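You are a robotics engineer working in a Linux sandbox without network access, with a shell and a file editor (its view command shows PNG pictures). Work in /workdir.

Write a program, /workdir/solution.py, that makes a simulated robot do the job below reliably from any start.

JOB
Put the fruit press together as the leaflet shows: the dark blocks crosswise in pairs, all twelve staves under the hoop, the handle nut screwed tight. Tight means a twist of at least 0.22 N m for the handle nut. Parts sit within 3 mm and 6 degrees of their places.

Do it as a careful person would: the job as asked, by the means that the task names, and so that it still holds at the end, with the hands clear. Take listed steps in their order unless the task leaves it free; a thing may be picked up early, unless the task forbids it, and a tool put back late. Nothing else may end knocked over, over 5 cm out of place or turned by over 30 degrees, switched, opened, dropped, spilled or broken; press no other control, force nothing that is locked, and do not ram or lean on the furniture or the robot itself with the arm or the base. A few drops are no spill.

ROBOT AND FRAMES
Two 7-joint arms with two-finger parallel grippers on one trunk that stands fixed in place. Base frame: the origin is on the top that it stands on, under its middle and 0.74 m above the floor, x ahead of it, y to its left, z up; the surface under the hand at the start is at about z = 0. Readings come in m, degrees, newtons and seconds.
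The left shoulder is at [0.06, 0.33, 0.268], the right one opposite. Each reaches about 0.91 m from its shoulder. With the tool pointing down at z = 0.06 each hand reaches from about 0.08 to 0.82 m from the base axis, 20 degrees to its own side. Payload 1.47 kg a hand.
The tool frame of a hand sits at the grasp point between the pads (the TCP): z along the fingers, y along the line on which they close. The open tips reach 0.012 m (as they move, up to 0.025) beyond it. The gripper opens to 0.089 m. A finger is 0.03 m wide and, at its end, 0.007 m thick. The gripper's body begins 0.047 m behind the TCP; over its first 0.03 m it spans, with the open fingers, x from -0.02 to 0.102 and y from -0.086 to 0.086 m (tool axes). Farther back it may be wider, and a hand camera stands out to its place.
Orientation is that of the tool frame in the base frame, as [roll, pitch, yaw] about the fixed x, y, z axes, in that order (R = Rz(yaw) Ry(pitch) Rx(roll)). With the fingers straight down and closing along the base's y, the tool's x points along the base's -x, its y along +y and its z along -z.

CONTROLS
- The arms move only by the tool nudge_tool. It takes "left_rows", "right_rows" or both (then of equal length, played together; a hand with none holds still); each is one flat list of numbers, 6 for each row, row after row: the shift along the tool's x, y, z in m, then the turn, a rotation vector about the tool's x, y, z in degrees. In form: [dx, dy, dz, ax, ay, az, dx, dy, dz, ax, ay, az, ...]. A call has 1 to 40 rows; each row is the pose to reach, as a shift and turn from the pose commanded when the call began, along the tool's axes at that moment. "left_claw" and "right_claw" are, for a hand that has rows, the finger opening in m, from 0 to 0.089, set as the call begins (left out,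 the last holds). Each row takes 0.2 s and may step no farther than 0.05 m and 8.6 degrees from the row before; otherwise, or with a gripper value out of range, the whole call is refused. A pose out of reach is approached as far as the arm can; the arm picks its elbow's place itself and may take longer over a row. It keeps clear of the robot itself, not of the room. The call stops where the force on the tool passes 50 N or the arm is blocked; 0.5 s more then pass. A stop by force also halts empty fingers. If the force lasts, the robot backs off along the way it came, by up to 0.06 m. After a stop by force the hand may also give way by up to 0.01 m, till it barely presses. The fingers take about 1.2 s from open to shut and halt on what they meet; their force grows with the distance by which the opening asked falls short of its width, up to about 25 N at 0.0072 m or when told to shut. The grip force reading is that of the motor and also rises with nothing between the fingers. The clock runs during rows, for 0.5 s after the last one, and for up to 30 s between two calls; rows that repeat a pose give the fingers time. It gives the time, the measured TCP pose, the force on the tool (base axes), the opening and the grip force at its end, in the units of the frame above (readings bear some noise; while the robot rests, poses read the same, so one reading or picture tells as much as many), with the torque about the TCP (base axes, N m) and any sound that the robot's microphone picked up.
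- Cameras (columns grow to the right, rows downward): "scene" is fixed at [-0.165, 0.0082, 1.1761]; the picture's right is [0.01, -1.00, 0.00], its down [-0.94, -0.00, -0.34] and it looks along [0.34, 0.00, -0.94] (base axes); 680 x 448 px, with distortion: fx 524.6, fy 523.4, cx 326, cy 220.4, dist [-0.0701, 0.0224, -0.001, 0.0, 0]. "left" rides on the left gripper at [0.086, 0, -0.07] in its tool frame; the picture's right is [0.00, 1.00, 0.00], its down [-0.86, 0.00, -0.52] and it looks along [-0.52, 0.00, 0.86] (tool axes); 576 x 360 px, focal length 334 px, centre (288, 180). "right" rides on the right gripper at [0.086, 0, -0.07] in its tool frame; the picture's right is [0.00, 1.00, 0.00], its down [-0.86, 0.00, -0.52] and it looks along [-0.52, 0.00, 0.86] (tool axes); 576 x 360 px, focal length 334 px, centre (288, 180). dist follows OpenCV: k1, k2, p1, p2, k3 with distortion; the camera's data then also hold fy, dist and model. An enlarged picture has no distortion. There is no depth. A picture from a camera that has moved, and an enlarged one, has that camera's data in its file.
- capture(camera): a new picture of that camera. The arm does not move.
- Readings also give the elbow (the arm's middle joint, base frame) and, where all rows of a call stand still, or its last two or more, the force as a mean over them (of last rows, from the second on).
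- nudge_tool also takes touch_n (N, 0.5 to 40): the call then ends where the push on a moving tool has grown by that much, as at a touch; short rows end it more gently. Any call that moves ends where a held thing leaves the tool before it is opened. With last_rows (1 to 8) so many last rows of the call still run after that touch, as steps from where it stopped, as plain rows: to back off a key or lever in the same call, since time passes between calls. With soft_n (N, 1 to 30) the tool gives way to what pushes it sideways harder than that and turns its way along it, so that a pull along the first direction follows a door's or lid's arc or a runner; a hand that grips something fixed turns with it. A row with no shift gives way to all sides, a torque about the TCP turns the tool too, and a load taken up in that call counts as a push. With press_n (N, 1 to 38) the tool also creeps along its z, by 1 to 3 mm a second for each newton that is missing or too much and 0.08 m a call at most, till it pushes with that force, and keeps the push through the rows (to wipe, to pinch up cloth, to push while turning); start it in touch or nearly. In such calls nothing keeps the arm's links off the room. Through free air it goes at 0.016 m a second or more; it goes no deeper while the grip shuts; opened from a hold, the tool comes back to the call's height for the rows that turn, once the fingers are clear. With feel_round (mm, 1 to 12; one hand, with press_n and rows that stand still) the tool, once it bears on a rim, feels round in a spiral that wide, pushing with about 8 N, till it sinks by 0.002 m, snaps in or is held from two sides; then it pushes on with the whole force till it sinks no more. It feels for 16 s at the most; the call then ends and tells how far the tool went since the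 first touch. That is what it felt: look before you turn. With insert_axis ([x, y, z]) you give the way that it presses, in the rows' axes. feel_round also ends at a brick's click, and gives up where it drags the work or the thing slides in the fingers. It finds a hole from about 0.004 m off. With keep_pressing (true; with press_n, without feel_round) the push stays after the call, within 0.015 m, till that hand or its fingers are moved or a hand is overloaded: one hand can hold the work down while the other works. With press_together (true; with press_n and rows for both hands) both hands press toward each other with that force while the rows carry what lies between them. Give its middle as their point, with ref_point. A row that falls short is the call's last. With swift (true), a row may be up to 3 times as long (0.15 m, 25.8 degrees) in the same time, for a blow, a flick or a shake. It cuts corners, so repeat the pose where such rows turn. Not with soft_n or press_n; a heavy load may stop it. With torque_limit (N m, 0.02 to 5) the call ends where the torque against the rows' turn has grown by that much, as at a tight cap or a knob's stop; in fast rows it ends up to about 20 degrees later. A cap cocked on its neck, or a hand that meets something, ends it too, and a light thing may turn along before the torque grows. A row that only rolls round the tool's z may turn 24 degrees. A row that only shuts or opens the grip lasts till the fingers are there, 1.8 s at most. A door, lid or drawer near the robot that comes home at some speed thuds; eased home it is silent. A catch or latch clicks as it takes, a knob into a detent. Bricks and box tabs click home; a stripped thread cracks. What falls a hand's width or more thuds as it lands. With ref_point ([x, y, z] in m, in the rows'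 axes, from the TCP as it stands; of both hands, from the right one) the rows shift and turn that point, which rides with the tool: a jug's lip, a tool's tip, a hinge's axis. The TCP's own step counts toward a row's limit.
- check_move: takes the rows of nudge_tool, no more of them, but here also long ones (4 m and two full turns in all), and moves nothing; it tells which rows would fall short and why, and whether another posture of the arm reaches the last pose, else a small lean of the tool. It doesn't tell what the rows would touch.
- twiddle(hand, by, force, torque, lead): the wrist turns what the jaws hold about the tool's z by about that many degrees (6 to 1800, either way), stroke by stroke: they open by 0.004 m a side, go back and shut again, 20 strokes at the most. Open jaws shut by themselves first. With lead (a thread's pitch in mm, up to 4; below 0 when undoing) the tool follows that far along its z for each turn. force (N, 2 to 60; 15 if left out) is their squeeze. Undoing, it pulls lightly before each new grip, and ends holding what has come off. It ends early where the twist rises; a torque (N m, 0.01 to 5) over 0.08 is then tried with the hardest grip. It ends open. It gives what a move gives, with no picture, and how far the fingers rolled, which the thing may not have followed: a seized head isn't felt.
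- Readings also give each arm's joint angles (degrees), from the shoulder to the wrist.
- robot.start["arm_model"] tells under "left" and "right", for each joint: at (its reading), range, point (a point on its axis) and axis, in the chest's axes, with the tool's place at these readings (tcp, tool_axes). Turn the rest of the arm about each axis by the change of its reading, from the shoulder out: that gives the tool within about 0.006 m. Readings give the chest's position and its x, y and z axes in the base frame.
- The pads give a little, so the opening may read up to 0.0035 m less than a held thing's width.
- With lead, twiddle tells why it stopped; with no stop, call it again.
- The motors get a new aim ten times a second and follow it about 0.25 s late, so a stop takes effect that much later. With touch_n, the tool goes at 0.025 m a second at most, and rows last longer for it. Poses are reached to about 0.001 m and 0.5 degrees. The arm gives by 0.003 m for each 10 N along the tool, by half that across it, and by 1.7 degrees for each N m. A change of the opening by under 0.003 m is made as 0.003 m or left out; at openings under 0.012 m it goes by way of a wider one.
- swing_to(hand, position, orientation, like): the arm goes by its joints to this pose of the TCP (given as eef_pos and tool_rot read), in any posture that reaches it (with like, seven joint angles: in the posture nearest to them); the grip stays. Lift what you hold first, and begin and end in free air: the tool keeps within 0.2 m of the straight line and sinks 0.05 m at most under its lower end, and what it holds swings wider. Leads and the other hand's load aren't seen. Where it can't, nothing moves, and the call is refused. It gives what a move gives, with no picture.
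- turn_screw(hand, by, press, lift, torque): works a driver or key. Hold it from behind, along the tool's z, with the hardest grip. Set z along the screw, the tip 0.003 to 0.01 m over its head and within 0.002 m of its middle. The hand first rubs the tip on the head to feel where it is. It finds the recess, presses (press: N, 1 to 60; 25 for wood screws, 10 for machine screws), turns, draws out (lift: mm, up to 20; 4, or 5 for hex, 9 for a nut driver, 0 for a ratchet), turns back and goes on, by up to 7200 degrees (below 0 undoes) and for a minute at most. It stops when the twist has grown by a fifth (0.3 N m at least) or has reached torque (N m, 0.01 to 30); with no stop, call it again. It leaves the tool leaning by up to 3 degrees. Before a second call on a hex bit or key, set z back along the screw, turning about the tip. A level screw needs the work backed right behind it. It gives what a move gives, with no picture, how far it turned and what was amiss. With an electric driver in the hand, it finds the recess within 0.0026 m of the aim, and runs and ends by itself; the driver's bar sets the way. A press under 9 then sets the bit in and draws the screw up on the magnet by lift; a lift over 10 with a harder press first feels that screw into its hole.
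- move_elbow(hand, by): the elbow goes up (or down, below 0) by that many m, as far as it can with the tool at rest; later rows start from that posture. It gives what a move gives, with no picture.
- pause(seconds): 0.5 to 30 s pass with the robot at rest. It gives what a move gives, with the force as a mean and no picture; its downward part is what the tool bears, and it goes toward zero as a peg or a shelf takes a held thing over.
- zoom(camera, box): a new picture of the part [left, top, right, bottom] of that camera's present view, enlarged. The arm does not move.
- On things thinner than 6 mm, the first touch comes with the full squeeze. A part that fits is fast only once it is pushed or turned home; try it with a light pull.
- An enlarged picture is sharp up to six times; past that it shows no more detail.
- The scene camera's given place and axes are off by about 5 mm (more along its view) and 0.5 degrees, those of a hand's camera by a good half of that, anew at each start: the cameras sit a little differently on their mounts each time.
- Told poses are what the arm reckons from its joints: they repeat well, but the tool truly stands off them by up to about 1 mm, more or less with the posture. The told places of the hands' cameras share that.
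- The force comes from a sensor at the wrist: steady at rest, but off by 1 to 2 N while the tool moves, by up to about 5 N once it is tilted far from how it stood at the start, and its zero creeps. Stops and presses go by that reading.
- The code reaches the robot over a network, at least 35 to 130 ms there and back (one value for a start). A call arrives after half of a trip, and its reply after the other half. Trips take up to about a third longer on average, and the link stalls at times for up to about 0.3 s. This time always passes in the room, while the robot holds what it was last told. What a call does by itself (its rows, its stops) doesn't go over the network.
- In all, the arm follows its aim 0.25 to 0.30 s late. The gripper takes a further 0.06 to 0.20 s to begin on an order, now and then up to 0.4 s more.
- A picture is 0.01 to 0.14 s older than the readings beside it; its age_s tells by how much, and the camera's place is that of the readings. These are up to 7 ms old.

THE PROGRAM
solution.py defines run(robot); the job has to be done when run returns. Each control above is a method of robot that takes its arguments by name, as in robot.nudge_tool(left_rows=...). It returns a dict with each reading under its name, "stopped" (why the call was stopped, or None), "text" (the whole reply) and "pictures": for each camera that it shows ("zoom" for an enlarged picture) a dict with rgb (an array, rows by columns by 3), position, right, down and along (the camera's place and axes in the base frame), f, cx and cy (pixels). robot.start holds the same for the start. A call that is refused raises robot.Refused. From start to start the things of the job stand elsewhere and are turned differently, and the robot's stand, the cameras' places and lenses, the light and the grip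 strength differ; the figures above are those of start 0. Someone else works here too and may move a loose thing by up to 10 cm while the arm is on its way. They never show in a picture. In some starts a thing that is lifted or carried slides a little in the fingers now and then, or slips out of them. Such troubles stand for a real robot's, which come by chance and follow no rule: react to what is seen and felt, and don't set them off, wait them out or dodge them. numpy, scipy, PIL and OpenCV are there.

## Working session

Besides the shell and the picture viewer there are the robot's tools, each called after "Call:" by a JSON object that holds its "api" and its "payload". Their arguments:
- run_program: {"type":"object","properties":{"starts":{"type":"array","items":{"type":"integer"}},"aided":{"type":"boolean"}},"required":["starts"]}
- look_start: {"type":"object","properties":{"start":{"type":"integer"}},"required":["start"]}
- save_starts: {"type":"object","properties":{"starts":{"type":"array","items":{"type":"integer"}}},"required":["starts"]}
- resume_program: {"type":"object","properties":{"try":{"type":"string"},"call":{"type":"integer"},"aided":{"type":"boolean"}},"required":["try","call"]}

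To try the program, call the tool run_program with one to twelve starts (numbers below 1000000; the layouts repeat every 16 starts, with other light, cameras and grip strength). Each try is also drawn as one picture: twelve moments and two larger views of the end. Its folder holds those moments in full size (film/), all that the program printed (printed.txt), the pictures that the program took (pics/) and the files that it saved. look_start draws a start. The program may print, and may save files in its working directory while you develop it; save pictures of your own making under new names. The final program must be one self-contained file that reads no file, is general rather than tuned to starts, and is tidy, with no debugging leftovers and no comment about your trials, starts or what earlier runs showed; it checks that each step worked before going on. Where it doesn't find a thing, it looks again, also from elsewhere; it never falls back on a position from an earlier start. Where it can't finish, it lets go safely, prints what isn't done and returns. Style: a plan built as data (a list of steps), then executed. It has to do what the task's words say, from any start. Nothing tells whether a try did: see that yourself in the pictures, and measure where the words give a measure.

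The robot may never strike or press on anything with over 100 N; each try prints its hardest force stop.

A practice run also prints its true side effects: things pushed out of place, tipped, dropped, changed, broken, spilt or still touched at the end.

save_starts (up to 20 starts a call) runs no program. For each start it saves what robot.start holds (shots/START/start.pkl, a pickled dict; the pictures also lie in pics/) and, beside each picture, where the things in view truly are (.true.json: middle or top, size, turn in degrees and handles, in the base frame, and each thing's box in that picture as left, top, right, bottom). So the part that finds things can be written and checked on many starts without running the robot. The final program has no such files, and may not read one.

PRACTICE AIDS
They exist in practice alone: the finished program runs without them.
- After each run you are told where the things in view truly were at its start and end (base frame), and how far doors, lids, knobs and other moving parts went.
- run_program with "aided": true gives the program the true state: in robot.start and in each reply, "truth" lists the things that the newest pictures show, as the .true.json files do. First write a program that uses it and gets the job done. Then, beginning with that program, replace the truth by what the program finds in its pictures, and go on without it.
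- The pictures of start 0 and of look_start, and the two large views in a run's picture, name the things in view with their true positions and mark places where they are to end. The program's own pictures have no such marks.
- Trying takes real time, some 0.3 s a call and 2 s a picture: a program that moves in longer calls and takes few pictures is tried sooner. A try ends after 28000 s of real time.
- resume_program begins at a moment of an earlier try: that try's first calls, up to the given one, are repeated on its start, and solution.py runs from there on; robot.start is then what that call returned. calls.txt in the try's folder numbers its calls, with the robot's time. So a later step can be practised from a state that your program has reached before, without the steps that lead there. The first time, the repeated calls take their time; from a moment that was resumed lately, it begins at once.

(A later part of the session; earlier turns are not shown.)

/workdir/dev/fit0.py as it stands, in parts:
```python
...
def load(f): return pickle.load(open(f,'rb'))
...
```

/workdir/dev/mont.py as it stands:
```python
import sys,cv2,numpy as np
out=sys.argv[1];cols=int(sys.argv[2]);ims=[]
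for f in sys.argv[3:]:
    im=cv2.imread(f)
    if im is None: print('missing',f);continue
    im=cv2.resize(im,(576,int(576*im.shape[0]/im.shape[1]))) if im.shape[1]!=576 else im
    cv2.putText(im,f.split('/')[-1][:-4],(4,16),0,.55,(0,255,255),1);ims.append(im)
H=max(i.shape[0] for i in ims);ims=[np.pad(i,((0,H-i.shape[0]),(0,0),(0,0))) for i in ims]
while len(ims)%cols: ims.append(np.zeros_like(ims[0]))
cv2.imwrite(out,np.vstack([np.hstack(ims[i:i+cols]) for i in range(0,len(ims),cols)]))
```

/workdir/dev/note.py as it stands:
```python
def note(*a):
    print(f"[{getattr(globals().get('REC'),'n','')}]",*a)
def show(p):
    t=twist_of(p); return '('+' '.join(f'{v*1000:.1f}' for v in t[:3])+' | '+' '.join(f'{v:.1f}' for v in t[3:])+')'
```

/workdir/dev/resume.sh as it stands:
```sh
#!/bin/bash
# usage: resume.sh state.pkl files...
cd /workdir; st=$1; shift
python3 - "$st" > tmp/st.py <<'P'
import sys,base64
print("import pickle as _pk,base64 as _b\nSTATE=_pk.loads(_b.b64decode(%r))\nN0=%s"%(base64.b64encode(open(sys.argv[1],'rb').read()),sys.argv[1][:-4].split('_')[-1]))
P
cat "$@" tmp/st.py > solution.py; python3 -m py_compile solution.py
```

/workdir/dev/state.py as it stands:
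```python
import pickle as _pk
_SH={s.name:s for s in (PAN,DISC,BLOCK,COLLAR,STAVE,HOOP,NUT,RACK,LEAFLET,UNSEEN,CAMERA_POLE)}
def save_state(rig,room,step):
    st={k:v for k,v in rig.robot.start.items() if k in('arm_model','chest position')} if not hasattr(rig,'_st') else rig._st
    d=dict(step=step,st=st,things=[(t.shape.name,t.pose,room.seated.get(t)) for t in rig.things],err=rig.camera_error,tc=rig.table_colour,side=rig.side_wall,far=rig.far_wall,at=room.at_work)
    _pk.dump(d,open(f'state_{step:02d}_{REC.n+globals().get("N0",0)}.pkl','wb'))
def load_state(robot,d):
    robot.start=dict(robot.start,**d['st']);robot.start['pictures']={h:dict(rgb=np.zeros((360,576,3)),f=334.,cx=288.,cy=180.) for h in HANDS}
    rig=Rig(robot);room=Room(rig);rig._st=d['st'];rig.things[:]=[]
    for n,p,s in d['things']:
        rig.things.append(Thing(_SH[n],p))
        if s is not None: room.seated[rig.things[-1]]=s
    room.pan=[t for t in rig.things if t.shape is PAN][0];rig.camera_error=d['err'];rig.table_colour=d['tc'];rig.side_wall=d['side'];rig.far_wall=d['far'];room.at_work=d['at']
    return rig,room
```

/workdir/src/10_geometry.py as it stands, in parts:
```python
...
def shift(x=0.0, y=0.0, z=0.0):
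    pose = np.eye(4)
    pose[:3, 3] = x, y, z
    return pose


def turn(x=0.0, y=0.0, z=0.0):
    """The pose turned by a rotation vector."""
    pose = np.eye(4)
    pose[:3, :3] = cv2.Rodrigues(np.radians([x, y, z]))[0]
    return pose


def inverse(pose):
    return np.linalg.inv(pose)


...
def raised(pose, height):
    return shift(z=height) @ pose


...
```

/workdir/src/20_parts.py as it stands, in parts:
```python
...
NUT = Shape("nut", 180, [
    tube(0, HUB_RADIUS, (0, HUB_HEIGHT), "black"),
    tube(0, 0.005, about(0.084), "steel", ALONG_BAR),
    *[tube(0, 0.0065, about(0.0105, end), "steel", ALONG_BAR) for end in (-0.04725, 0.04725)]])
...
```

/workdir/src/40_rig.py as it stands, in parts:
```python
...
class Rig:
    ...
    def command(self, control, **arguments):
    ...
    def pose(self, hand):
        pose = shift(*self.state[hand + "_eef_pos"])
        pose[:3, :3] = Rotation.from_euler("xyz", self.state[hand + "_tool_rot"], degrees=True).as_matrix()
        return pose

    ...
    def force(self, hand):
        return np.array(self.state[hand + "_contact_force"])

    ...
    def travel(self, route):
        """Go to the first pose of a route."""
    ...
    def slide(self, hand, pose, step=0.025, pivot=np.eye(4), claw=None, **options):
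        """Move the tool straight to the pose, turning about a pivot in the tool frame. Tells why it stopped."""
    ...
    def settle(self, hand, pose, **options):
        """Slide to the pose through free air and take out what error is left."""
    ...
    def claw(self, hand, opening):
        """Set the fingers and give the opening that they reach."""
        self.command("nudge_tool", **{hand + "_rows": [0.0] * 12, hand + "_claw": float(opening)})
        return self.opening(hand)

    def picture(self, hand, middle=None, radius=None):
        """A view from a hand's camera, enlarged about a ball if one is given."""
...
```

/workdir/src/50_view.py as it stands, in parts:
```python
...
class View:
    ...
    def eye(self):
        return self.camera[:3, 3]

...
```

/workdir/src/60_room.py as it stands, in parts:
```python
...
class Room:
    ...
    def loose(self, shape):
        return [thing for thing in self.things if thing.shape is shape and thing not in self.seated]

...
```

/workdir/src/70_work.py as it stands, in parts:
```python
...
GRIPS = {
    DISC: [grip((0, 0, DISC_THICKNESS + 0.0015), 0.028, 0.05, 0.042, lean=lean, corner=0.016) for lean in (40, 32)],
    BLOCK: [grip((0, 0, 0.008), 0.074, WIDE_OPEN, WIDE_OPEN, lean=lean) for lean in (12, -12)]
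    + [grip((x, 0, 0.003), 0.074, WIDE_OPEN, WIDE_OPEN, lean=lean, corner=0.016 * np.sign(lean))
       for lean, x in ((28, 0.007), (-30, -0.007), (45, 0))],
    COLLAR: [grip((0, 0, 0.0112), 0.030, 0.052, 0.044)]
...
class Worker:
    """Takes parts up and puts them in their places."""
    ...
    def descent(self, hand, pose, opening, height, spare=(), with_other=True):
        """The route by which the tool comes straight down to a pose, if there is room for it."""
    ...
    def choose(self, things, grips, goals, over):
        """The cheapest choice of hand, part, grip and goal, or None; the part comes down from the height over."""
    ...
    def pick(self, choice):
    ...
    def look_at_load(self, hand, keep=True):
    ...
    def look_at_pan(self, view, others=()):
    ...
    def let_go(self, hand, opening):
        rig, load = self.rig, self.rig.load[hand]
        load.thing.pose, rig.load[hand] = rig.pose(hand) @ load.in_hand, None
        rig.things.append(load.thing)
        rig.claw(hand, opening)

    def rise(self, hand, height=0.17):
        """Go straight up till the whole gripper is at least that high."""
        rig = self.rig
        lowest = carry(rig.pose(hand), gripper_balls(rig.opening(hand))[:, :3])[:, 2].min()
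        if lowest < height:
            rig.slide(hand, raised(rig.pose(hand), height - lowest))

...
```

Call:
{"api": "run_program", "payload": {"starts": [33,39], "aided": true}}

```text
start 33: the program ran to its end; ended at 398 s after 269 calls; force stops 0; side effects: fp stave1 is still touched; picture: runs/012_start33/film.png
truly, at the start (base frame, m): press pan middle [0.368, -0.07, 0.068], turned -90.0 degrees; oak stave middle [0.465, 0.225, 0.056], turned 2.0 degrees; oak stave middle [0.467, 0.175, 0.056], turned 2.0 degrees; oak stave middle [0.469, 0.125, 0.056], turned 2.0 degrees; oak stave middle [0.521, 0.227, 0.056], turned 2.0 degrees; oak stave middle [0.523, 0.177, 0.056], turned 2.0 degrees; oak stave middle [0.525, 0.127, 0.056], turned 2.0 degrees; oak stave middle [0.46, -0.231, 0.056], turned -13.0 degrees; oak stave middle [0.449, -0.28, 0.056], turned -13.0 degrees; oak stave middle [0.438, -0.329, 0.056], turned -13.0 degrees; oak stave middle [0.515, -0.243, 0.056], turned -13.0 degrees; oak stave middle [0.504, -0.292, 0.056], turned -13.0 degrees; oak stave middle [0.493, -0.341, 0.056], turned -13.0 degrees; dark press block middle [0.362, 0.129, 0.013], turned 96.0 degrees; dark press block middle [0.311, 0.22, 0.013], turned -3.0 degrees; dark press block middle [0.395, 0.403, 0.013], turned -131.0 degrees
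truly, at the end (base frame, m): press pan middle [0.368, -0.07, 0.068], turned -90.0 degrees; oak stave middle [0.465, 0.225, 0.056], turned 2.0 degrees; oak stave middle [0.36, -0.002, 0.112], turned -90.0 degrees; oak stave middle [0.427, -0.07, 0.08], turned 0.0 degrees; oak stave middle [0.521, 0.227, 0.056], turned 2.0 degrees; oak stave middle [0.523, 0.177, 0.056], turned 2.0 degrees; oak stave middle [0.293, -0.07, 0.08], turned 0.0 degrees; oak stave middle [0.449, -0.28, 0.056], turned -13.0 degrees; oak stave middle [0.438, -0.329, 0.056], turned -13.0 degrees; dark press block middle [0.359, -0.098, 0.085], turned 0.0 degrees; dark press block middle [0.36, -0.041, 0.085], turned 0.0 degrees; dark press block middle [0.39, -0.07, 0.059], turned 90.0 degrees; dark press block middle [0.331, -0.07, 0.059], turned 90.0 degrees; oak pressing disc middle [0.36, -0.071, 0.045], turned -111.0 degrees; pressure plate middle [0.361, -0.07, 0.108], turned -52.0 degrees; basket hoop middle [0.267, -0.293, 0.009], turned -104.0 degrees
 0.57]
[218] pan (-0.0 1.2 0.3 | -0.0 0.1 0.0) [0.65 0.96 0.61]
[224] in hand (-0.2 -0.3 -0.1 | -0.3 0.2 -0.0) [0.89 0.89 0.57]
[224] pan (0.2 0.2 -0.0 | 0.0 0.1 -0.0) [0.7  0.96 0.46]
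[225] seat (-0.4 0.3 -0.7 | -0.1 -0.0 -0.1) [-0.8 -0.1  0.5] True
[228] pan (-0.2 -0.1 -0.2 | 0.1 0.1 0.1) [0.67 0.95 0.53]
[228] placed (-0.5 0.7 0.1 | -0.1 -0.5 0.3) [0.87 1.   1.  ]
[228] == stave left 0.31 0
[231] examine stave (0.3 0.1 -0.1 | -0.1 0.1 -0.0) [0.92 0.95 0.98]
[234] examine stave (-0.3 0.4 0.2 | 0.1 0.1 -0.0) [0.78 0.95 0.97]
[235] width 0.01 [-0.7  0.2  0.1]
[236] in hand (-0.0 -0.8 -0.4 | -0.9 0.0 -0.0) [0. 0. 0.]
[238] lifted 0.01 [-0.7 -0.2 -0.7] None
[240] in hand (1.2 1.7 0.0 | 0.7 -0.4 0.3) [0.94 0.95 0.57]
[240] pan (1.8 -1.1 0.0 | 0.1 0.1 0.1) [0.77 0.88 0.58]
[247] in hand (-0.5 -0.5 0.1 | -0.2 0.2 -0.1) [0.98 0.97 0.57]
[247] pan (0.5 -0.1 -0.1 | 0.2 -0.0 -0.0) [0.72 0.92 0.39]
[248] seat (-0.3 -0.3 9.6 | -0.3 -0.0 0.3) [-1.2  0.4 -0.1] True
[250] in hand (-0.1 0.1 -0.1 | 0.0 0.1 0.0) [0.94 0.96 0.58]
[250] pan (0.0 0.5 -0.0 | 0.3 -0.0 -0.1) [0.73 0.95 0.42]
[257] in hand (-0.0 -0.3 -0.3 | -0.3 0.0 0.0) [0.97 0.95 0.58]
[257] pan (-0.1 -0.3 -0.4 | 0.2 -0.0 0.0) [0.73 0.93 0.39]
[258] seat (-0.3 0.4 9.8 | 0.0 0.2 -0.1) [-0.3  0.3 -0.2] True
[260] in hand (0.0 0.5 -0.3 | 0.2 -0.1 -0.0) [0.85 0.96 0.57]
[260] pan (0.1 0.2 -0.2 | 0.3 -0.0 0.1) [0.73 0.94 0.42]
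[267] in hand (0.1 -0.6 0.2 | -0.2 -0.1 0.0) [0.89 0.93 0.57]
[267] pan (0.2 -0.0 -0.2 | 0.2 -0.0 0.0) [0.72 0.94 0.4 ]
[268] seat (-0.8 0.2 9.1 | 0.1 0.2 0.3) [-0.8  0.3  0. ] True
[269] TROUBLE the stave does not go down to its seat
Traceback (most recent call last):
  File "solution.py", line 1407, in fit_part
    return self.insert(choice, seat, mouth)
           ~~~~~~~~~~~^^^^^^^^^^^^^^^^^^^^^
  File "solution.py", line 1376, in insert
    raise Trouble(f"the {thing.shape.name} does not go down to its seat")
<run_path>.Trouble: the stave does not go down to its seat

During handling of the above exception, another exception occurred:

Traceback (most recent call last):
  File "solution.py", line 1470, in run
    try: _run(REC)
         ~~~~^^^^^
  File "solution.py", line 1443, in run
    save_state(rig,room,k);w.fit_part(*steps[k])
                           ~~~~~~~~~~^^^^^^^^^^^
  File "solution.py", line 1410, in fit_part
    self.recover()
    ~~~~~~~~~~~~^^
  File "solution.py", line 1388, in recover
    raise RuntimeError("holding")
RuntimeError: holding

calls 269 real 483 cpu 66

start 39: the program ran to its end; ended at 686 s after 495 calls; force stops 0; side effects: none; picture: runs/012_start39/film.png
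truly, at the start (base frame, m): press pan middle [0.29, 0.138, 0.068], turned 179.0 degrees; oak stave middle [0.442, 0.302, 0.056], turned 0.0 degrees; oak stave middle [0.442, 0.252, 0.056], turned 0.0 degrees; oak stave middle [0.442, 0.202, 0.056], turned 0.0 degrees; oak stave middle [0.498, 0.302, 0.056], turned 0.0 degrees; oak stave middle [0.498, 0.252, 0.056], turned 0.0 degrees; oak stave middle [0.498, 0.202, 0.056], turned 0.0 degrees; oak stave middle [0.467, -0.031, 0.056], turned -9.0 degrees; oak stave middle [0.459, -0.081, 0.056], turned -9.0 degrees; oak stave middle [0.452, -0.13, 0.056], turned -9.0 degrees; oak stave middle [0.522, -0.04, 0.056], turned -9.0 degrees; oak stave middle [0.515, -0.089, 0.056], turned -9.0 degrees; oak stave middle [0.507, -0.139, 0.056], turned -9.0 degrees; dark press block middle [0.17, 0.339, 0.013], turned -76.0 degrees; dark press block middle [0.373, 0.386, 0.013], turned 27.0 degrees; dark press block middle [0.196, 0.477, 0.013], turned 113.0 degrees
truly, at the end (base frame, m): press pan middle [0.29, 0.138, 0.068], turned 179.0 degrees; oak stave middle [0.324, 0.204, 0.08], turned 59.0 degrees; oak stave middle [0.348, 0.179, 0.08], turned 29.0 degrees; oak stave middle [0.348, 0.112, 0.08], turned -30.0 degrees; oak stave middle [0.289, 0.079, 0.08], turned -90.0 degrees; oak stave middle [0.357, 0.146, 0.08], turned -1.0 degrees; oak stave middle [0.323, 0.088, 0.08], turned -61.0 degrees; oak stave middle [0.256, 0.089, 0.08], turned 60.0 degrees; oak stave middle [0.232, 0.114, 0.08], turned 29.0 degrees; oak stave middle [0.223, 0.147, 0.08], turned 180.0 degrees; oak stave middle [0.291, 0.213, 0.08], turned 89.0 degrees; oak stave middle [0.232, 0.18, 0.08], turned -30.0 degrees; oak stave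 middle [0.257, 0.204, 0.08], turned 120.0 degrees; dark press block middle [0.262, 0.146, 0.085], turned -91.0 degrees; dark press block middle [0.289, 0.116, 0.059], turned 179.0 degrees; dark press block middle [0.319, 0.146, 0.085], turned 89.0 degrees
8] in hand (0.2 -0.2 -0.3 | -0.1 -0.5 0.1) [0.84 0.81 0.51]
[418] pan (-0.7 0.6 0.4 | -0.1 0.0 -0.0) [0.75 0.86 0.24]
[419] seat (0.0 -0.3 -0.2 | -0.2 -0.0 0.2) [ 0.2 -0.5 -0.4] True
[422] pan (0.3 -0.3 0.1 | -0.1 0.1 -0.1) [0.77 0.86 0.28]
[422] placed (0.5 -1.1 -0.1 | 0.1 -0.4 0.1) [0.85 1.   0.64]
[422] == stave right 0.57 0
[425] examine stave (-0.8 0.1 0.0 | 0.1 0.2 -0.0) [0.82 1.   0.96]
[428] examine stave (-0.1 0.7 0.4 | 0.2 -0.0 -0.1) [0.82 0.96 0.81]
[429] width 0.01 [ 0.3 -0.5 -0.6]
[430] in hand (0.1 -0.2 -0.3 | 0.1 0.3 0.1) [0.95 0.88 0.63]
[432] lifted 0.01 [ 0.2 -0.5 -0.7] None
[436] in hand (-0.8 0.1 -0.4 | -0.2 0.2 -0.2) [1.   0.94 0.56]
[436] pan (0.1 -0.4 -0.4 | -0.1 -0.0 -0.0) [0.87 0.99 0.28]
[441] in hand (-0.3 -0.1 0.0 | 0.1 0.1 -0.1) [1.   0.94 0.56]
[441] pan (-0.7 -0.1 -0.1 | -0.1 -0.0 0.2) [0.75 1.   0.25]
[442] seat (0.2 -0.6 0.1 | -0.4 0.0 0.0) [ 0.3 -0.7  0.1] True
[445] pan (0.4 0.2 -0.3 | -0.1 0.0 -0.1) [0.8  1.   0.26]
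[445] placed (0.4 -1.0 -0.0 | -0.1 -0.1 0.1) [0.99 0.96 1.  ]
[445] == stave right 0.91 0
[448] examine stave (0.3 -0.8 -0.1 | 0.3 -0.1 0.0) [0.95 0.99 0.74]
[451] examine stave (0.3 -0.4 0.1 | 0.5 -0.0 -0.0) [0.99 0.98 0.69]
[452] width 0.01 [-0.4 -0.6 -0.2]
[453] in hand (-0.0 0.3 2.1 | 1.2 -0.5 -0.1) [0.96 0.88 0.75]
[455] lifted 0.01 [ 0.1 -0.5 -0.4] None
[459] in hand (-0.6 -0.4 1.0 | 0.3 -0.4 -0.5) [0.89 0.89 0.89]
[459] pan (0.5 0.2 -0.5 | -0.1 0.0 -0.0) [0.89 0.99 0.27]
[465] in hand (0.3 -0.4 0.3 | 0.0 0.1 0.1) [0.91 0.8  0.54]
[465] pan (-0.9 -0.0 0.1 | -0.1 0.1 -0.2) [0.75 0.97 0.23]
[466] seat (-0.0 -0.8 2.3 | -0.1 -0.0 0.0) [-0.2 -0.7  0.4] True
[469] pan (0.5 -0.1 -0.3 | -0.1 0.1 0.1) [0.78 0.97 0.24]
[469] placed (0.7 -0.7 0.0 | 0.1 -0.4 0.2) [0.98 1.   0.65]
[469] == hoop right 0.39 0
[473] examine hoop (0.3 -0.2 -0.8 | 0.1 -0.2 0.1) [0.85 1.   0.82]
[476] examine hoop (0.4 -1.0 -0.5 | -1.1 -0.7 -0.5) [0.88 1.   0.52]
[477] width 0.0192 [-0.4 -0.2 -0.3]
[478] in hand (-1.3 -0.9 -0.1 | -0.3 -0.2 0.0) [0.92 0.99 0.46]
[480] lifted 0.0192 [ 0.2 -0.6 -3. ] None
[484] in hand (-1.2 -0.9 -0.1 | -0.4 0.1 0.0) [0.96 0.99 0.45]
[484] pan (0.2 0.5 0.1 | 0.0 0.1 0.1) [0.77 0.79 0.2 ]
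[491] in hand (0.3 -0.0 -0.1 | -0.1 -0.0 0.0) [0.97 1.   0.44]
[491] pan (-0.3 -0.1 0.1 | 0.0 0.1 0.1) [0.74 0.83 0.19]
[492] seat (1.0 -1.2 0.5 | -0.7 0.2 0.1) [ 0.  -0.4 -2.1] True
[495] pan (0.4 0.1 -0.2 | 0.1 0.1 0.1) [0.78 0.79 0.19]
[495] placed (0.8 -0.7 -0.2 | -0.1 0.0 0.0) [0.84 1.   0.66]
calls 495 real 835 cpu 92
```

```bash
cd /workdir; sed -n '8,200p' runs/012_start33/printed.txt | grep -v "\] pan\|width\|lifted" | cut -c1-110 | head -75; ls runs/012_start33/pics | grep png | tail -12 | tr '\n' ' '
```

```text
[36] == disc left 0.45 0
[39] examine disc (2.5 -1.0 0.2 | 0.1 -0.1 -0.0) [0.94 0.84 0.77]
[42] examine disc (-0.2 -0.4 0.1 | 0.1 -0.0 -0.0) [0.95 0.7  0.71]
[44] in hand (1.4 -0.4 0.1 | 0.0 -0.1 0.0) [0.94 0.65 0.78]
[50] in hand (1.2 -0.7 0.8 | -0.1 0.0 0.0) [0.92 0.7  0.78]
[57] in hand (0.4 -0.3 0.3 | -0.1 -0.7 0.0) [0.92 0.71 0.78]
[58] seat (-0.9 0.6 2.0 | -0.0 0.1 0.3) [ 0.   0.8 -0.5] True
[61] placed (0.7 0.6 0.3 | -0.0 -0.2 -0.0) [0.99 0.82 0.48]
[61] == block left 0.44 0
[64] examine block (-1.2 -1.0 -0.3 | 0.0 0.2 -0.2) [1.   0.95 1.  ]
[67] examine block (0.1 0.2 -0.2 | 0.0 0.4 -0.0) [0.97 1.   1.  ]
[69] in hand (0.0 -0.1 -0.1 | -0.0 0.3 -0.1) [0.93 0.99 0.95]
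[75] in hand (0.8 -0.7 -0.5 | -0.2 -0.4 0.0) [0.98 0.98 0.88]
[82] in hand (-1.0 0.2 0.4 | -0.0 3.0 -0.0) [0.94 0.93 0.62]
[83] seat (0.1 0.2 -1.5 | -0.1 0.2 0.2) [-0.4 -0.2  0.5] True
[86] placed (0.1 -0.4 -0.1 | -0.0 0.1 0.3) [0.96 1.   0.84]
[86] == block left 0.6 1
[88] examine block (-1.7 3.4 -0.4 | -0.0 -0.3 0.7) [1. 1. 1.]
[91] examine block (0.1 -0.1 -0.1 | -0.0 -0.1 0.0) [0.95 0.76 1.  ]
[93] in hand (-0.9 -0.3 0.4 | -0.0 0.3 0.1) [0.93 0.74 0.91]
[99] in hand (0.4 -0.6 -0.5 | -0.2 0.3 0.0) [0.99 0.97 0.86]
[106] in hand (-0.4 -0.2 0.4 | 0.0 -0.2 0.0) [0.91 0.99 0.86]
[107] seat (-0.1 0.0 -0.7 | 0.0 -0.3 -0.2) [-0.7 -0.4  1.2] True
[110] placed (-1.2 -0.1 -0.2 | 0.0 -0.3 0.1) [0.87 0.93 1.  ]
[110] == block left 0.56 0
[112] examine block (0.3 -0.0 -0.2 | 0.0 0.1 -0.0) [1. 1. 1.]
[115] examine block (-0.1 -0.0 0.1 | 0.1 -0.2 0.1) [0.99 1.   1.  ]
[117] in hand (0.3 -0.0 -0.1 | -0.1 -0.4 0.2) [0.99 1.   0.97]
[123] in hand (0.4 0.1 -3.7 | -0.1 3.9 0.2) [0.93 0.99 0.94]
[129] in hand (-0.2 -0.1 0.1 | 0.0 0.5 0.1) [0.9  0.97 0.78]
[130] seat (-0.1 -0.3 -2.1 | 0.1 -0.1 -0.3) [-0.6 -0.2  1. ] True
[133] placed (-1.0 -0.9 -0.1 | 0.0 -0.2 -0.4) [0.91 1.   0.86]
[133] == block left 1.47 3
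[135] examine block (0.4 1.5 -0.8 | -0.0 -0.1 0.8) [0.92 0.81 1.  ]
[138] examine block (-0.4 0.6 0.3 | -0.1 0.5 -0.2) [0.97 0.98 1.  ]
[140] in hand (-0.8 -0.4 0.3 | -0.2 1.0 0.2) [0.95 0.98 0.96]
[146] in hand (0.6 -0.3 -0.6 | -0.1 -1.3 0.0) [0.97 0.91 0.96]
[153] in hand (-0.2 -0.3 0.0 | -0.2 -0.3 0.1) [0.96 0.86 0.96]
[154] seat (0.6 0.8 -0.3 | -0.0 -0.6 0.0) [0.  0.2 0.5] True
[157] placed (-1.0 0.5 -0.4 | -0.1 -0.6 0.8) [0.96 1.   1.  ]
[157] == collar left 1.06 2
[160] examine collar (-0.1 1.9 0.0 | 0.1 0.1 -0.0) [1. 1. 1.]
[163] examine collar (-0.4 -0.6 0.4 | 0.1 -0.2 -0.1) [0.94 0.93 0.92]
[165] in hand (0.1 0.0 0.4 | 0.1 0.1 -0.0) [0.95 0.9  0.73]
[172] in hand (-0.1 -0.8 1.8 | 0.1 -0.6 0.0) [0.9  0.84 0.69]
[179] in hand (0.2 0.1 -0.1 | -0.1 0.1 -0.0) [0.79 0.85 0.7 ]
[180] seat (-0.5 0.4 2.9 | -0.1 0.1 0.1) [-0.7  0.   0.4] True
[183] placed (0.7 0.3 0.3 | 0.1 0.1 -0.0) [1.   0.87 0.58]
[183] == stave left 0.25 0
[186] examine stave (-1.6 -0.4 -0.3 | 0.0 0.1 0.1) [0.94 0.97 0.76]
[189] examine stave (0.2 -0.1 -0.7 | -0.2 0.1 -0.1) [0.91 0.98 0.77]
[191] in hand (0.0 -0.2 -0.2 | -0.1 -0.0 0.0) [0. 0. 0.]
[195] in hand (0.2 1.1 -0.6 | 0.2 0.2 0.1) [0.92 0.91 0.58]
[200] in hand (0.1 -1.4 0.3 | -0.3 -0.0 0.0) [0.96 0.92 0.58]
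[201] seat (-0.4 0.8 -2.2 | 0.2 0.1 -0.1) [-0.8  0.1  1. ] True
[204] placed (-0.4 1.1 0.2 | -0.1 0.1 -0.2) [0.9 1.  1. ]
[204] == stave left 0.16 0
[207] examine stave (-0.3 -1.0 0.0 | 0.0 0.0 -0.2) [0.96 0.9  0.69]
[210] examine stave (0.4 0.3 -0.0 | -0.1 -0.2 -0.1) [0.93 0.94 0.68]
[212] in hand (0.0 0.7 0.2 | 0.9 -0.0 0.0) [0. 0. 0.]
[218] in hand (0.3 0.3 0.1 | -0.8 -0.1 0.1) [0.91 0.89 0.57]
[224] in hand (-0.2 -0.3 -0.1 | -0.3 0.2 -0.0) [0.89 0.89 0.57]
[225] seat (-0.4 0.3 -0.7 | -0.1 -0.0 -0.1) [-0.8 -0.1  0.5] True
[228] placed (-0.5 0.7 0.1 | -0.1 -0.5 0.3) [0.87 1.   1.  ]
[228] == stave left 0.31 0
[231] examine stave (0.3 0.1 -0.1 | -0.1 0.1 -0.0) [0.92 0.95 0.98]
[234] examine stave (-0.3 0.4 0.2 | 0.1 0.1 -0.0) [0.78 0.95 0.97]
[236] in hand (-0.0 -0.8 -0.4 | -0.9 0.0 -0.0) [0. 0. 0.]
[240] in hand (1.2 1.7 0.0 | 0.7 -0.4 0.3) [0.94 0.95 0.57]
[247] in hand (-0.5 -0.5 0.1 | -0.2 0.2 -0.1) [0.98 0.97 0.57]
[248] seat (-0.3 -0.3 9.6 | -0.3 -0.0 0.3) [-1.2  0.4 -0.1] True
[250] in hand (-0.1 0.1 -0.1 | 0.0 0.1 0.0) [0.94 0.96 0.58]
[257] in hand (-0.0 -0.3 -0.3 | -0.3 0.0 0.0) [0.97 0.95 0.58]
[258] seat (-0.3 0.4 9.8 | 0.0 0.2 -0.1) [-0.3  0.3 -0.2] True
[260] in hand (0.0 0.5 -0.3 | 0.2 -0.1 -0.0) [0.85 0.96 0.57]
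250_left.png 257_left.png 261_left.png 264_left.png 267_left.png 269_left.png 274_left.png 281_left.png 284_left.png 292_left.png 295_left.png 302_left.png 
```

View /workdir/runs/012_start39/film.png

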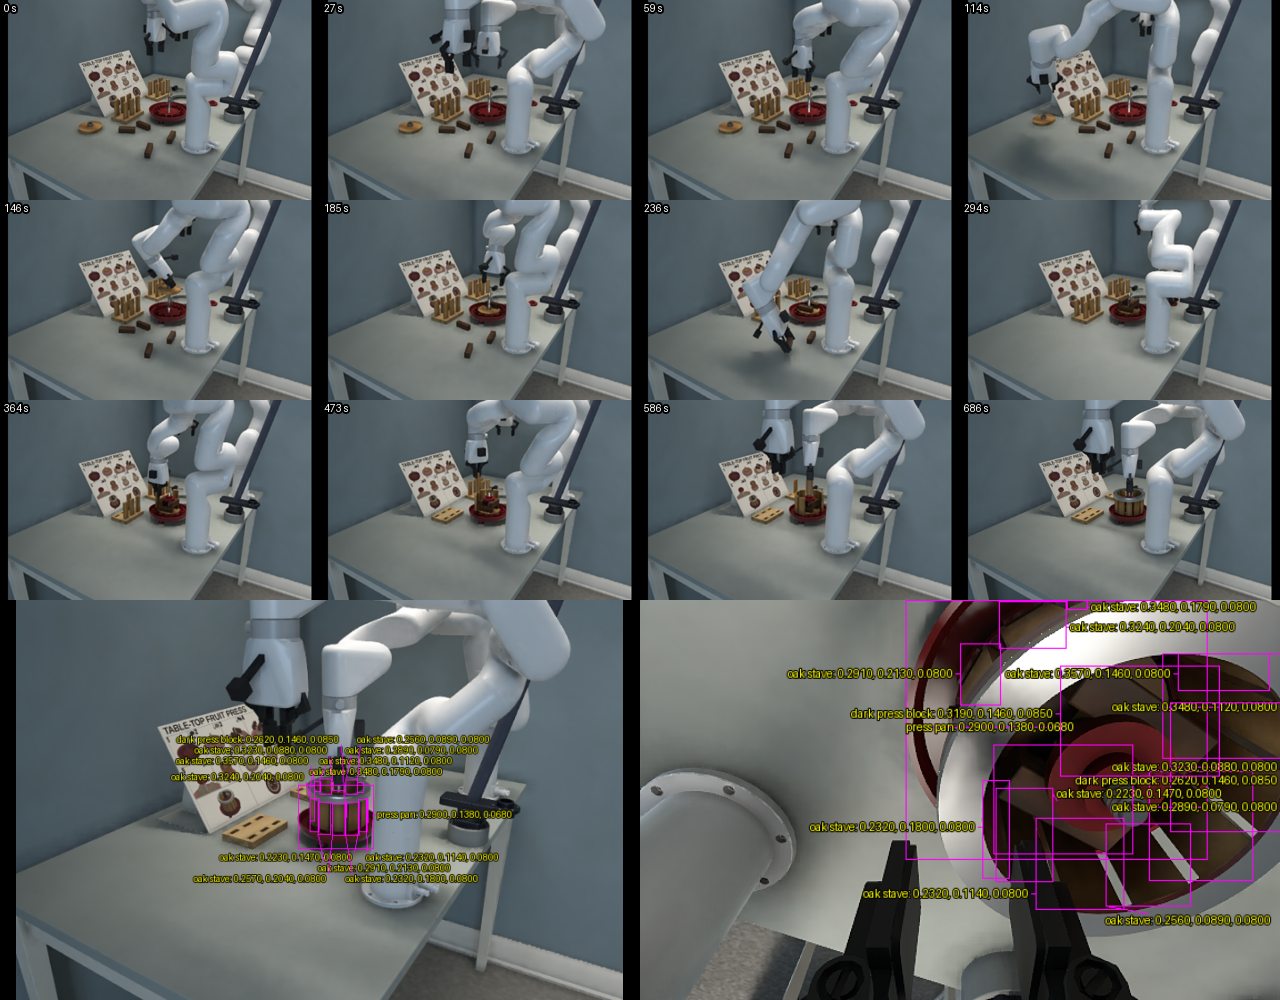

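```bash
cd /workdir; python3 dev/mont.py tmp/a.png 3 runs/012_start33/pics/{250,257,269,274,281,302}_left.png; ls runs/012_start33/*.pkl | tr '\n' ' '; grep -c . runs/012_start39/printed.txt; grep "seat\|==\|TROUBLE\|seek" runs/012_start39/printed.txt | cut -c1-100 | paste - - | cut -c1-150
```

```text
runs/012_start33/calls.pkl runs/012_start33/state_00_36.pkl runs/012_start33/state_01_61.pkl runs/012_start33/state_02_86.pkl runs/012_start33/state_03_110.pkl runs/012_start33/state_04_133.pkl runs/012_start33/state_05_157.pkl runs/012_start33/state_06_183.pkl runs/012_start33/state_07_204.pkl runs/012_start33/state_08_228.pkl 265
[36] == disc left 0.72 0	[42] TROUBLE the disc is not where it was
[46] seek disc ['(624.0 408.5 -0.0 | -0.0 0.0 0.2)']	[46] == disc left 0.41 0
[66] seat (-1.0 0.1 81.0 | -0.2 0.1 0.1) [-0.5 -0.2 -1.2] True	[76] seat (-0.2 -0.3 4.0 | -0.0 0.2 0.1) [ 0.5  1.1 -1.1] True
[79] == block left 0.71 0	[97] seat (0.4 -0.1 -0.6 | 0.0 -0.2 -0.1) [-0.2 -0.2  0.3] True
[100] == block right 1.18 0	[120] seat (-0.5 -0.0 0.2 | 0.1 -0.1 -0.0) [ 0.8 -0.4  0.1] True
[123] == block left 1.34 3	[143] seat (-0.5 -0.3 0.0 | 0.0 0.3 0.1) [0.  1.1 0. ] True
[146] == block left 1.97 3	[164] seat (-1.1 0.1 1.6 | 0.0 -0.1 0.1) [0.1 1.  0.3] True
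[167] == collar left 0.63 1	[188] seat (-0.0 0.1 0.4 | 0.1 0.0 -0.2) [ 0.3  1.1 -2.1] True
[191] == stave left 0.2 0	[210] seat (0.5 -0.0 0.4 | -0.2 0.0 -0.0) [-0.1  0.3  0.5] True
[213] == stave left 0.32 0	[233] seat (0.6 -0.7 -0.1 | 0.2 -0.2 -0.2) [-0.5 -0.6  0.4] True
[236] == stave left 0.39 0	[258] seat (0.5 -0.0 -0.6 | 0.1 -0.1 -0.3) [-0.2  0.1  0.9] True
[261] == stave left 0.4 0	[281] seat (0.2 0.4 0.2 | -0.0 -0.1 -0.1) [-0.4  0.1  0.8] True
[284] == stave left 0.52 0	[304] seat (-0.1 -0.1 1.1 | 0.1 0.1 -0.1) [-0.5  0.2  0.6] True
[307] == stave left 0.46 0	[329] seat (0.3 -1.4 -0.7 | -0.4 0.3 -0.1) [ 0.1 -0.6  0.9] True
[332] == stave left 0.58 0	[351] seat (-0.2 -0.5 0.1 | -0.1 -0.1 -0.1) [-0.4  0.1  0.5] True
[354] == stave left 0.71 0	[374] seat (-0.3 -0.4 0.2 | -0.3 0.2 0.0) [ 0.2 -0.5  0.2] True
[377] == stave left 0.93 0	[395] seat (0.4 -0.3 0.0 | -0.0 -0.2 -0.1) [-0.1 -0.1 -0.2] True
[398] == stave right 1.05 0	[419] seat (0.0 -0.3 -0.2 | -0.2 -0.0 0.2) [ 0.2 -0.5 -0.4] True
[422] == stave right 0.57 0	[442] seat (0.2 -0.6 0.1 | -0.4 0.0 0.0) [ 0.3 -0.7  0.1] True
[445] == stave right 0.91 0	[466] seat (-0.0 -0.8 2.3 | -0.1 -0.0 0.0) [-0.2 -0.7  0.4] True
[469] == hoop right 0.39 0	[492] seat (1.0 -1.2 0.5 | -0.7 0.2 0.1) [ 0.  -0.4 -2.1] True
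```

View /workdir/tmp/a.png

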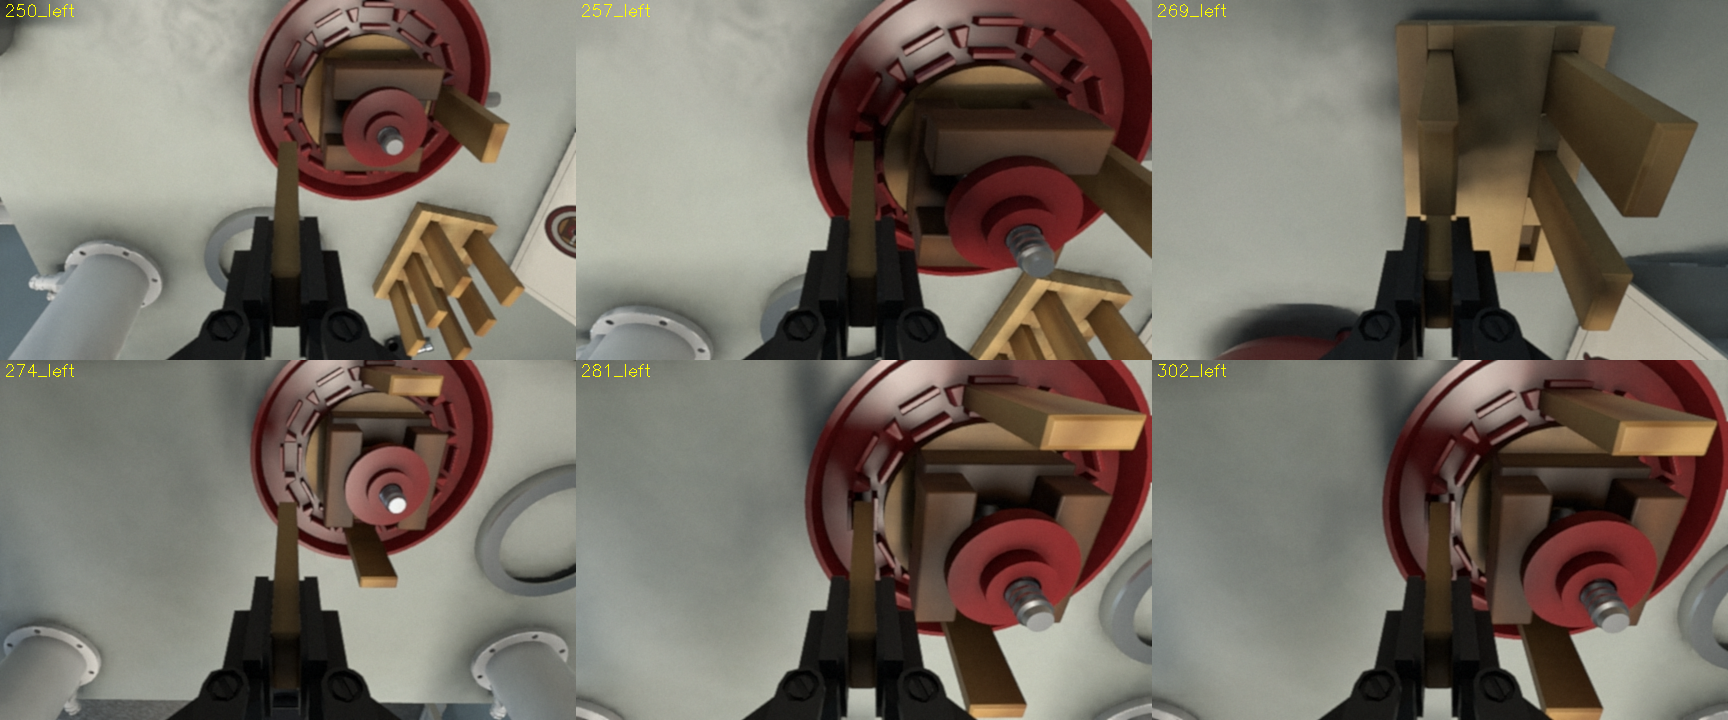

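```bash
cd /workdir; cat > dev/p_x.py <<'E'
def run(robot):
    rig,room=load_state(robot,STATE);h='left'
    p0=rig.pose(h)
    def rep(r,tag):
        print(tag,show(inverse(p0)@rig.pose(h)),r[h+'_contact_force'],r[h+'_torque'],r[h+'_opening'],r['stopped'],r['clock'])
    rep(rig.command('pause',seconds=.5),'start')
    for d in (.010,.012,.013,.014,.015,.016,.017,.019,.021,.023):
        rig.slide(h,raised(p0,-d),step=.003);rep(rig.command('pause',seconds=.5),f'd{d}')
        if np.linalg.norm(rig.force(h))>22: break
    rig.picture(h)
    rig.slide(h,p0);rig.slide(h,raised(p0,-.03),step=.004,touch_n=5);rep(rig.state,'touch')
    r=rig.command('nudge_tool',left_rows=[0.]*60,press_n=10,feel_round=2);rep(r,'feel');print(r['text'][:500])
    rig.slide(h,p0);rig.slide(h,raised(p0,-.03),step=.004,touch_n=5);rep(rig.state,'touch')
    r=rig.command('nudge_tool',left_rows=[0.]*90,press_n=8,soft_n=1.5);rep(r,'soft');print(r['text'][:300])
    rig.slide(h,p0);rig.slide(h,raised(p0,-.03),step=.004,touch_n=5);rep(rig.state,'touch')
    rig.claw(h,.013);rig.picture(h);rig.claw(h,.02);rig.slide(h,raised(p0,.05));rig.picture(h)
E
dev/resume.sh runs/012_start33/state_08_228.pkl src/[1-7]* dev/note.py dev/state.py dev/p_x.py dev/rec.py; sed -n '245,249p' runs/012_start33/calls.txt | cut -c1-200
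```

```text
245 375.6 s nudge_tool
246 376.6 s nudge_tool
247 376.7 s capture
248 378.6 s nudge_tool
249 379.5 s nudge_tool
```

Call:
{"api": "resume_program", "payload": {"try": "012_start33", "call": 247, "aided": true}}

```text
start 33: the program ran to its end; ended at 433 s after 35 calls; force stops 0; side effects: none; picture: runs/013_start33/film.png
truly, at the start (base frame, m): press pan middle [0.368, -0.07, 0.068], turned -90.0 degrees; oak stave middle [0.465, 0.225, 0.056], turned 2.0 degrees; oak stave middle [0.467, 0.175, 0.056], turned 2.0 degrees; oak stave middle [0.469, 0.125, 0.056], turned 2.0 degrees; oak stave middle [0.521, 0.227, 0.056], turned 2.0 degrees; oak stave middle [0.523, 0.177, 0.056], turned 2.0 degrees; oak stave middle [0.525, 0.127, 0.056], turned 2.0 degrees; oak stave middle [0.46, -0.231, 0.056], turned -13.0 degrees; oak stave middle [0.449, -0.28, 0.056], turned -13.0 degrees; oak stave middle [0.438, -0.329, 0.056], turned -13.0 degrees; oak stave middle [0.515, -0.243, 0.056], turned -13.0 degrees; oak stave middle [0.504, -0.292, 0.056], turned -13.0 degrees; oak stave middle [0.493, -0.341, 0.056], turned -13.0 degrees; dark press block middle [0.362, 0.129, 0.013], turned 96.0 degrees; dark press block middle [0.311, 0.22, 0.013], turned -3.0 degrees; dark press block middle [0.395, 0.403, 0.013], turned -131.0 degrees
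truly, at the end (base frame, m): press pan middle [0.368, -0.07, 0.068], turned -90.0 degrees; oak stave middle [0.465, 0.225, 0.056], turned 2.0 degrees; oak stave middle [0.36, -0.004, 0.08], turned -90.0 degrees; oak stave middle [0.427, -0.07, 0.08], turned 0.0 degrees; oak stave middle [0.521, 0.227, 0.056], turned 2.0 degrees; oak stave middle [0.523, 0.177, 0.056], turned 2.0 degrees; oak stave middle [0.293, -0.07, 0.08], turned 0.0 degrees; oak stave middle [0.46, -0.231, 0.056], turned -13.0 degrees; oak stave middle [0.449, -0.28, 0.056], turned -13.0 degrees; oak stave middle [0.438, -0.329, 0.056], turned -13.0 degrees; oak stave middle [0.515, -0.243, 0.056], turned -13.0 degrees; oak stave middle [0.493, -0.341, 0.056], turned -13.0 degrees; dark press block middle [0.359, -0.098, 0.085], turned 0.0 degrees; dark press block middle [0.36, -0.041, 0.085], turned 0.0 degrees; dark press block middle [0.39, -0.07, 0.059], turned 90.0 degrees; dark press block middle [0.331, -0.07, 0.059], turned 90.0 degrees
None 382.4
d0.013 (0.0 -0.7 13.3 | 0.2 0.4 -0.5) [-0.6, 0.1, -0.2] [0.02, -0.06, 0.01] 0.01 None 384.5
d0.014 (-0.1 -0.1 14.7 | 0.1 -0.1 0.2) [-0.5, 0.5, 0.1] [0.09, -0.05, 0.01] 0.01 None 386.5
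d0.015 (-0.1 -0.1 14.7 | 0.1 -0.1 0.2) [-0.4, 0.5, -0.2] [0.07, -0.06, 0.02] 0.01 None 388.5
d0.016 (-0.2 -0.2 15.8 | -0.2 0.1 -0.3) [-0.7, 1.1, -0.6] [0.13, -0.04, 0.0] 0.01 None 390.6
d0.017 (-0.0 0.1 16.7 | 0.1 -0.0 0.2) [-1.6, 1.5, 0.2] [0.14, -0.01, 0.03] 0.01 None 392.6
d0.019 (-0.1 -0.4 19.3 | -0.1 0.1 0.2) [-0.7, 0.5, -0.5] [0.03, -0.08, 0.01] 0.01 None 394.6
d0.021 (-0.0 -0.4 21.3 | -0.1 0.1 -0.3) [-0.5, 0.3, -0.2] [0.01, -0.08, 0.01] 0.01 None 396.7
d0.023 (-0.3 -0.2 22.4 | 0.3 -0.1 -0.3) [-0.4, 0.2, -0.4] [-0.01, -0.07, 0.01] 0.01 None 398.7
touch (0.6 -0.0 13.7 | -0.1 -0.2 0.4) [-0.6, 0.4, -0.5] [0.1, -0.08, 0.01] 0.01 stopped in row 6 (left hand): the force on the tool changed by as much as was asked; the commanded pose now lies on the row's line, as far along as the tool got 401.5
feel (-0.2 -0.1 24.5 | -0.2 0.7 0.1) [1.7, 0.8, 5.7] [0.1, -0.21, -0.01] 0.01 None 419.5
clock: 419.5
left_eef_pos: [0.3609, -0.0029, 0.1273]
left_tool_rot: [179.3, -1.1, 0.0]
left_contact_force: [1.7, 0.8, 5.7]
left_mean force: [-1.42, 2.81, 7.14]
left_torque: [0.1, -0.21, -0.01]
left_opening: 0.01
left_grasp_force: 27.8
left_joint angles: [34.3, 3.3, 13.8, 131.3, -1.6, 44.2, 49.2]
left_elbow: [0.1091, 0.281, 0.558]
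right_eef_pos: [0.3206, -0.5494, 0.3598]
right_tool_rot: [179.9, -0.1, 0.0]
right_contact_force: [0.6, -0.2, -0.3]
right_mean force: [0.65, -0.13, -0.24]
right_torque: 
touch (-0.4 -0.8 24.5 | 0.0 -0.1 -0.4) [-1.0, 0.4, 0.9] [0.06, -0.08, 0.0] 0.01 stopped in row 7 (left hand): the force on the tool changed by as much as was asked; the commanded pose now lies on the row's line, as far along as the tool got 422.5
soft (0.9 -0.5 24.5 | 0.1 -1.0 -0.3) [0.1, 1.0, 8.0] [0.15, -0.03, 0.0] 0.01 None 426.1
clock: 426.1
left_eef_pos: [0.362, -0.0025, 0.1273]
left_tool_rot: [179.6, 0.6, 0.4]
left_contact_force: [0.1, 1.0, 8.0]
left_mean force: [-0.73, 1.18, 7.24]
left_torque: [0.15, -0.03, 0.0]
left_opening: 0.01
left_grasp_force: 27.1
left_joint angles: [33.8, 4.3, 13.8, 129.8, -0.5, 46.1, 48.3]
left_e
touch (-0.7 0.3 24.6 | -0.0 -0.0 -0.0) [-1.4, 1.0, 0.8] [0.11, -0.01, -0.01] 0.01 stopped in row 7 (left hand): the force on the tool changed by as much as was asked; the commanded pose now lies on the row's line, as far along as the tool got 429.1
calls 35 real 112 cpu 0
```

```bash
cd /workdir; cat > dev/p_x.py <<'E'
def run(robot):
    rig,room=load_state(robot,STATE);w=Worker(rig,room)
    goals=[room.pan.pose@shift(z=.131)@turn(z=a) for a in range(0,360,30)]
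    c=w.choose(room.loose(NUT),GRIPS[NUT],goals,.16);h=c.hand;hold=c.grip;nut=c.thing
    def rep(tag,r=None):
        r=r or rig.command('pause',seconds=.5)
        print(REC.n,tag,show(inverse(room.pan.pose)@rig.pose(h)@(rig.load[h].in_hand if rig.load[h] else np.eye(4))),r[h+'_contact_force'],r[h+'_torque'],r[h+'_opening'],r['stopped'])
    note(h,c.cost,[g is hold for g in GRIPS[NUT]]);rep('empty');w.pick(c);rep('held')
    seat=inverse(room.pan.pose)@c.goal
    rig.travel(w.descent(h,c.goal@hold.pose,hold.release,.03))
    pan=w.look_at_pan(w.look_at_load(h),[nut]);pose=pan@seat@inverse(rig.load[h].in_hand)
    rig.settle(h,raised(pose,.010));w.look_at_pan(w.look_at_load(h,False),[nut]);rep('over')
    rig.slide(h,raised(pose,-.02),step=.002,touch_n=5);rep('touch');rig.picture(h)
    rig.slide(h,raised(pose,-.02),step=.002,touch_n=10,soft_n=3);rep('touch');rig.picture(h)
    w.let_go(h,hold.release);rig.picture(h);rep('open')
    rig.slide(h,rig.pose(h)@shift(z=-.05));rig.picture(h);rig.picture(h,nut.middle,.05)
    w.rise(h);save_state(rig,room,20)
E
dev/resume.sh runs/012_start39/state_19_495.pkl src/[1-7]* dev/note.py dev/state.py dev/p_x.py dev/rec.py
```

```text
(no output)
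```

Call:
{"api": "resume_program", "payload": {"try": "012_start39", "call": 495, "aided": true}}

```text
start 39: the program ran to its end; ended at 727 s after 35 calls; force stops 0; side effects: none; picture: runs/014_start39/film.png
truly, at the start (base frame, m): press pan middle [0.29, 0.138, 0.068], turned 179.0 degrees; oak stave middle [0.442, 0.302, 0.056], turned 0.0 degrees; oak stave middle [0.442, 0.252, 0.056], turned 0.0 degrees; oak stave middle [0.442, 0.202, 0.056], turned 0.0 degrees; oak stave middle [0.498, 0.302, 0.056], turned 0.0 degrees; oak stave middle [0.498, 0.252, 0.056], turned 0.0 degrees; oak stave middle [0.498, 0.202, 0.056], turned 0.0 degrees; oak stave middle [0.467, -0.031, 0.056], turned -9.0 degrees; oak stave middle [0.459, -0.081, 0.056], turned -9.0 degrees; oak stave middle [0.452, -0.13, 0.056], turned -9.0 degrees; oak stave middle [0.522, -0.04, 0.056], turned -9.0 degrees; oak stave middle [0.515, -0.089, 0.056], turned -9.0 degrees; oak stave middle [0.507, -0.139, 0.056], turned -9.0 degrees; dark press block middle [0.17, 0.339, 0.013], turned -76.0 degrees; dark press block middle [0.373, 0.386, 0.013], turned 27.0 degrees; dark press block middle [0.196, 0.477, 0.013], turned 113.0 degrees
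truly, at the end (base frame, m): press pan middle [0.29, 0.138, 0.068], turned 179.0 degrees; oak stave middle [0.324, 0.204, 0.08], turned 60.0 degrees; oak stave middle [0.354, 0.181, 0.08], turned 29.0 degrees; oak stave middle [0.348, 0.112, 0.08], turned -32.0 degrees; oak stave middle [0.291, 0.082, 0.08], turned -91.0 degrees; oak stave middle [0.361, 0.146, 0.08], turned -1.0 degrees; oak stave middle [0.323, 0.088, 0.08], turned -61.0 degrees; oak stave middle [0.257, 0.092, 0.08], turned 59.0 degrees; oak stave middle [0.235, 0.116, 0.08], turned 29.0 degrees; oak stave middle [0.228, 0.147, 0.08], turned 179.0 degrees; oak stave middle [0.291, 0.213, 0.08], turned 89.0 degrees; oak stave middle [0.236, 0.181, 0.081], turned -31.0 degrees; oak stave middle [0.259, 0.204, 0.08], turned 119.0 degrees; dark press block middle [0.262, 0.146, 0.085], turned -91.0 degrees; dark press block middle [0.289, 0.116, 0.059], turned 179.0 degrees; dark press block middle [0.319, 0.146, 0.085], turned 90.0 degrees
[0] right 0.8447434208420408 [False, False, True]
1 empty (-60.8 -36.3 191.8 | 88.7 155.2 -0.2) [0.0, -0.4, -0.4] [0.05, 0.01, -0.01] 0.03 None
[6] examine nut (-0.2 -1.2 0.7 | -0.4 0.2 -0.0) [0.85 0.97 0.54]
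[9] examine nut (0.8 0.2 -2.3 | 0.1 0.2 -0.1) [0.84 0.98 1.  ]
[10] width 0.0312 [0.  0.4 0.6]
[11] in hand (0.3 0.6 0.2 | 0.3 -0.2 -0.5) [0.84 0.99 1.  ]
[13] lifted 0.0312 [ 0.   0.2 -2.3] None
14 held (362.1 168.1 134.3 | -4.9 90.0 4.3) [-0.2, 0.3, -2.1] [-0.04, -0.02, -0.02] 0.0312 None
[18] in hand (0.6 0.8 0.2 | 0.2 0.0 -0.6) [0.85 0.29 1.  ]
[18] pan (0.7 -1.6 -0.0 | -0.0 -0.0 0.0) [1.   1.   0.02]
[21] in hand (-0.1 -0.4 0.4 | -0.0 0.1 -0.1) [0.85 0.33 1.  ]
[21] pan (0.5 -1.5 0.2 | -0.0 -0.0 -0.0) [1.   1.   0.03]
22 over (0.5 -0.0 141.3 | 0.1 -0.2 -90.0) [-0.3, 0.5, -2.3] [-0.04, -0.1, 0.06] 0.0312 None
24 touch (0.7 0.5 133.6 | 0.0 -0.1 -90.0) [-0.2, 0.5, -1.6] [-0.03, -0.11, 0.06] 0.0312 None
27 touch (0.2 0.3 131.9 | -0.2 -0.2 -89.9) [-0.2, 0.7, -2.3] [-0.05, -0.09, 0.08] 0.0312 None
31 open (-0.8 18.9 150.1 | 95.7 -93.8 48.7) [0.4, 0.3, -0.2] [-0.04, -0.1, 0.06] 0.0439 None
calls 35 real 70 cpu 2
```

```bash
cd /workdir; ls runs/014_start39/pics | grep png | tr '\n' ' '; python3 dev/mont.py tmp/a.png 3 $(ls runs/014_start39/pics/*.png | tail -10 | tail -9)
```

```text
541_right.png 547_right.png 550_right.png 552_right.png 559_right.png 562_right.png 566_right.png 569_right.png 572_right.png 575_right.png 576_zoom.png 
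```

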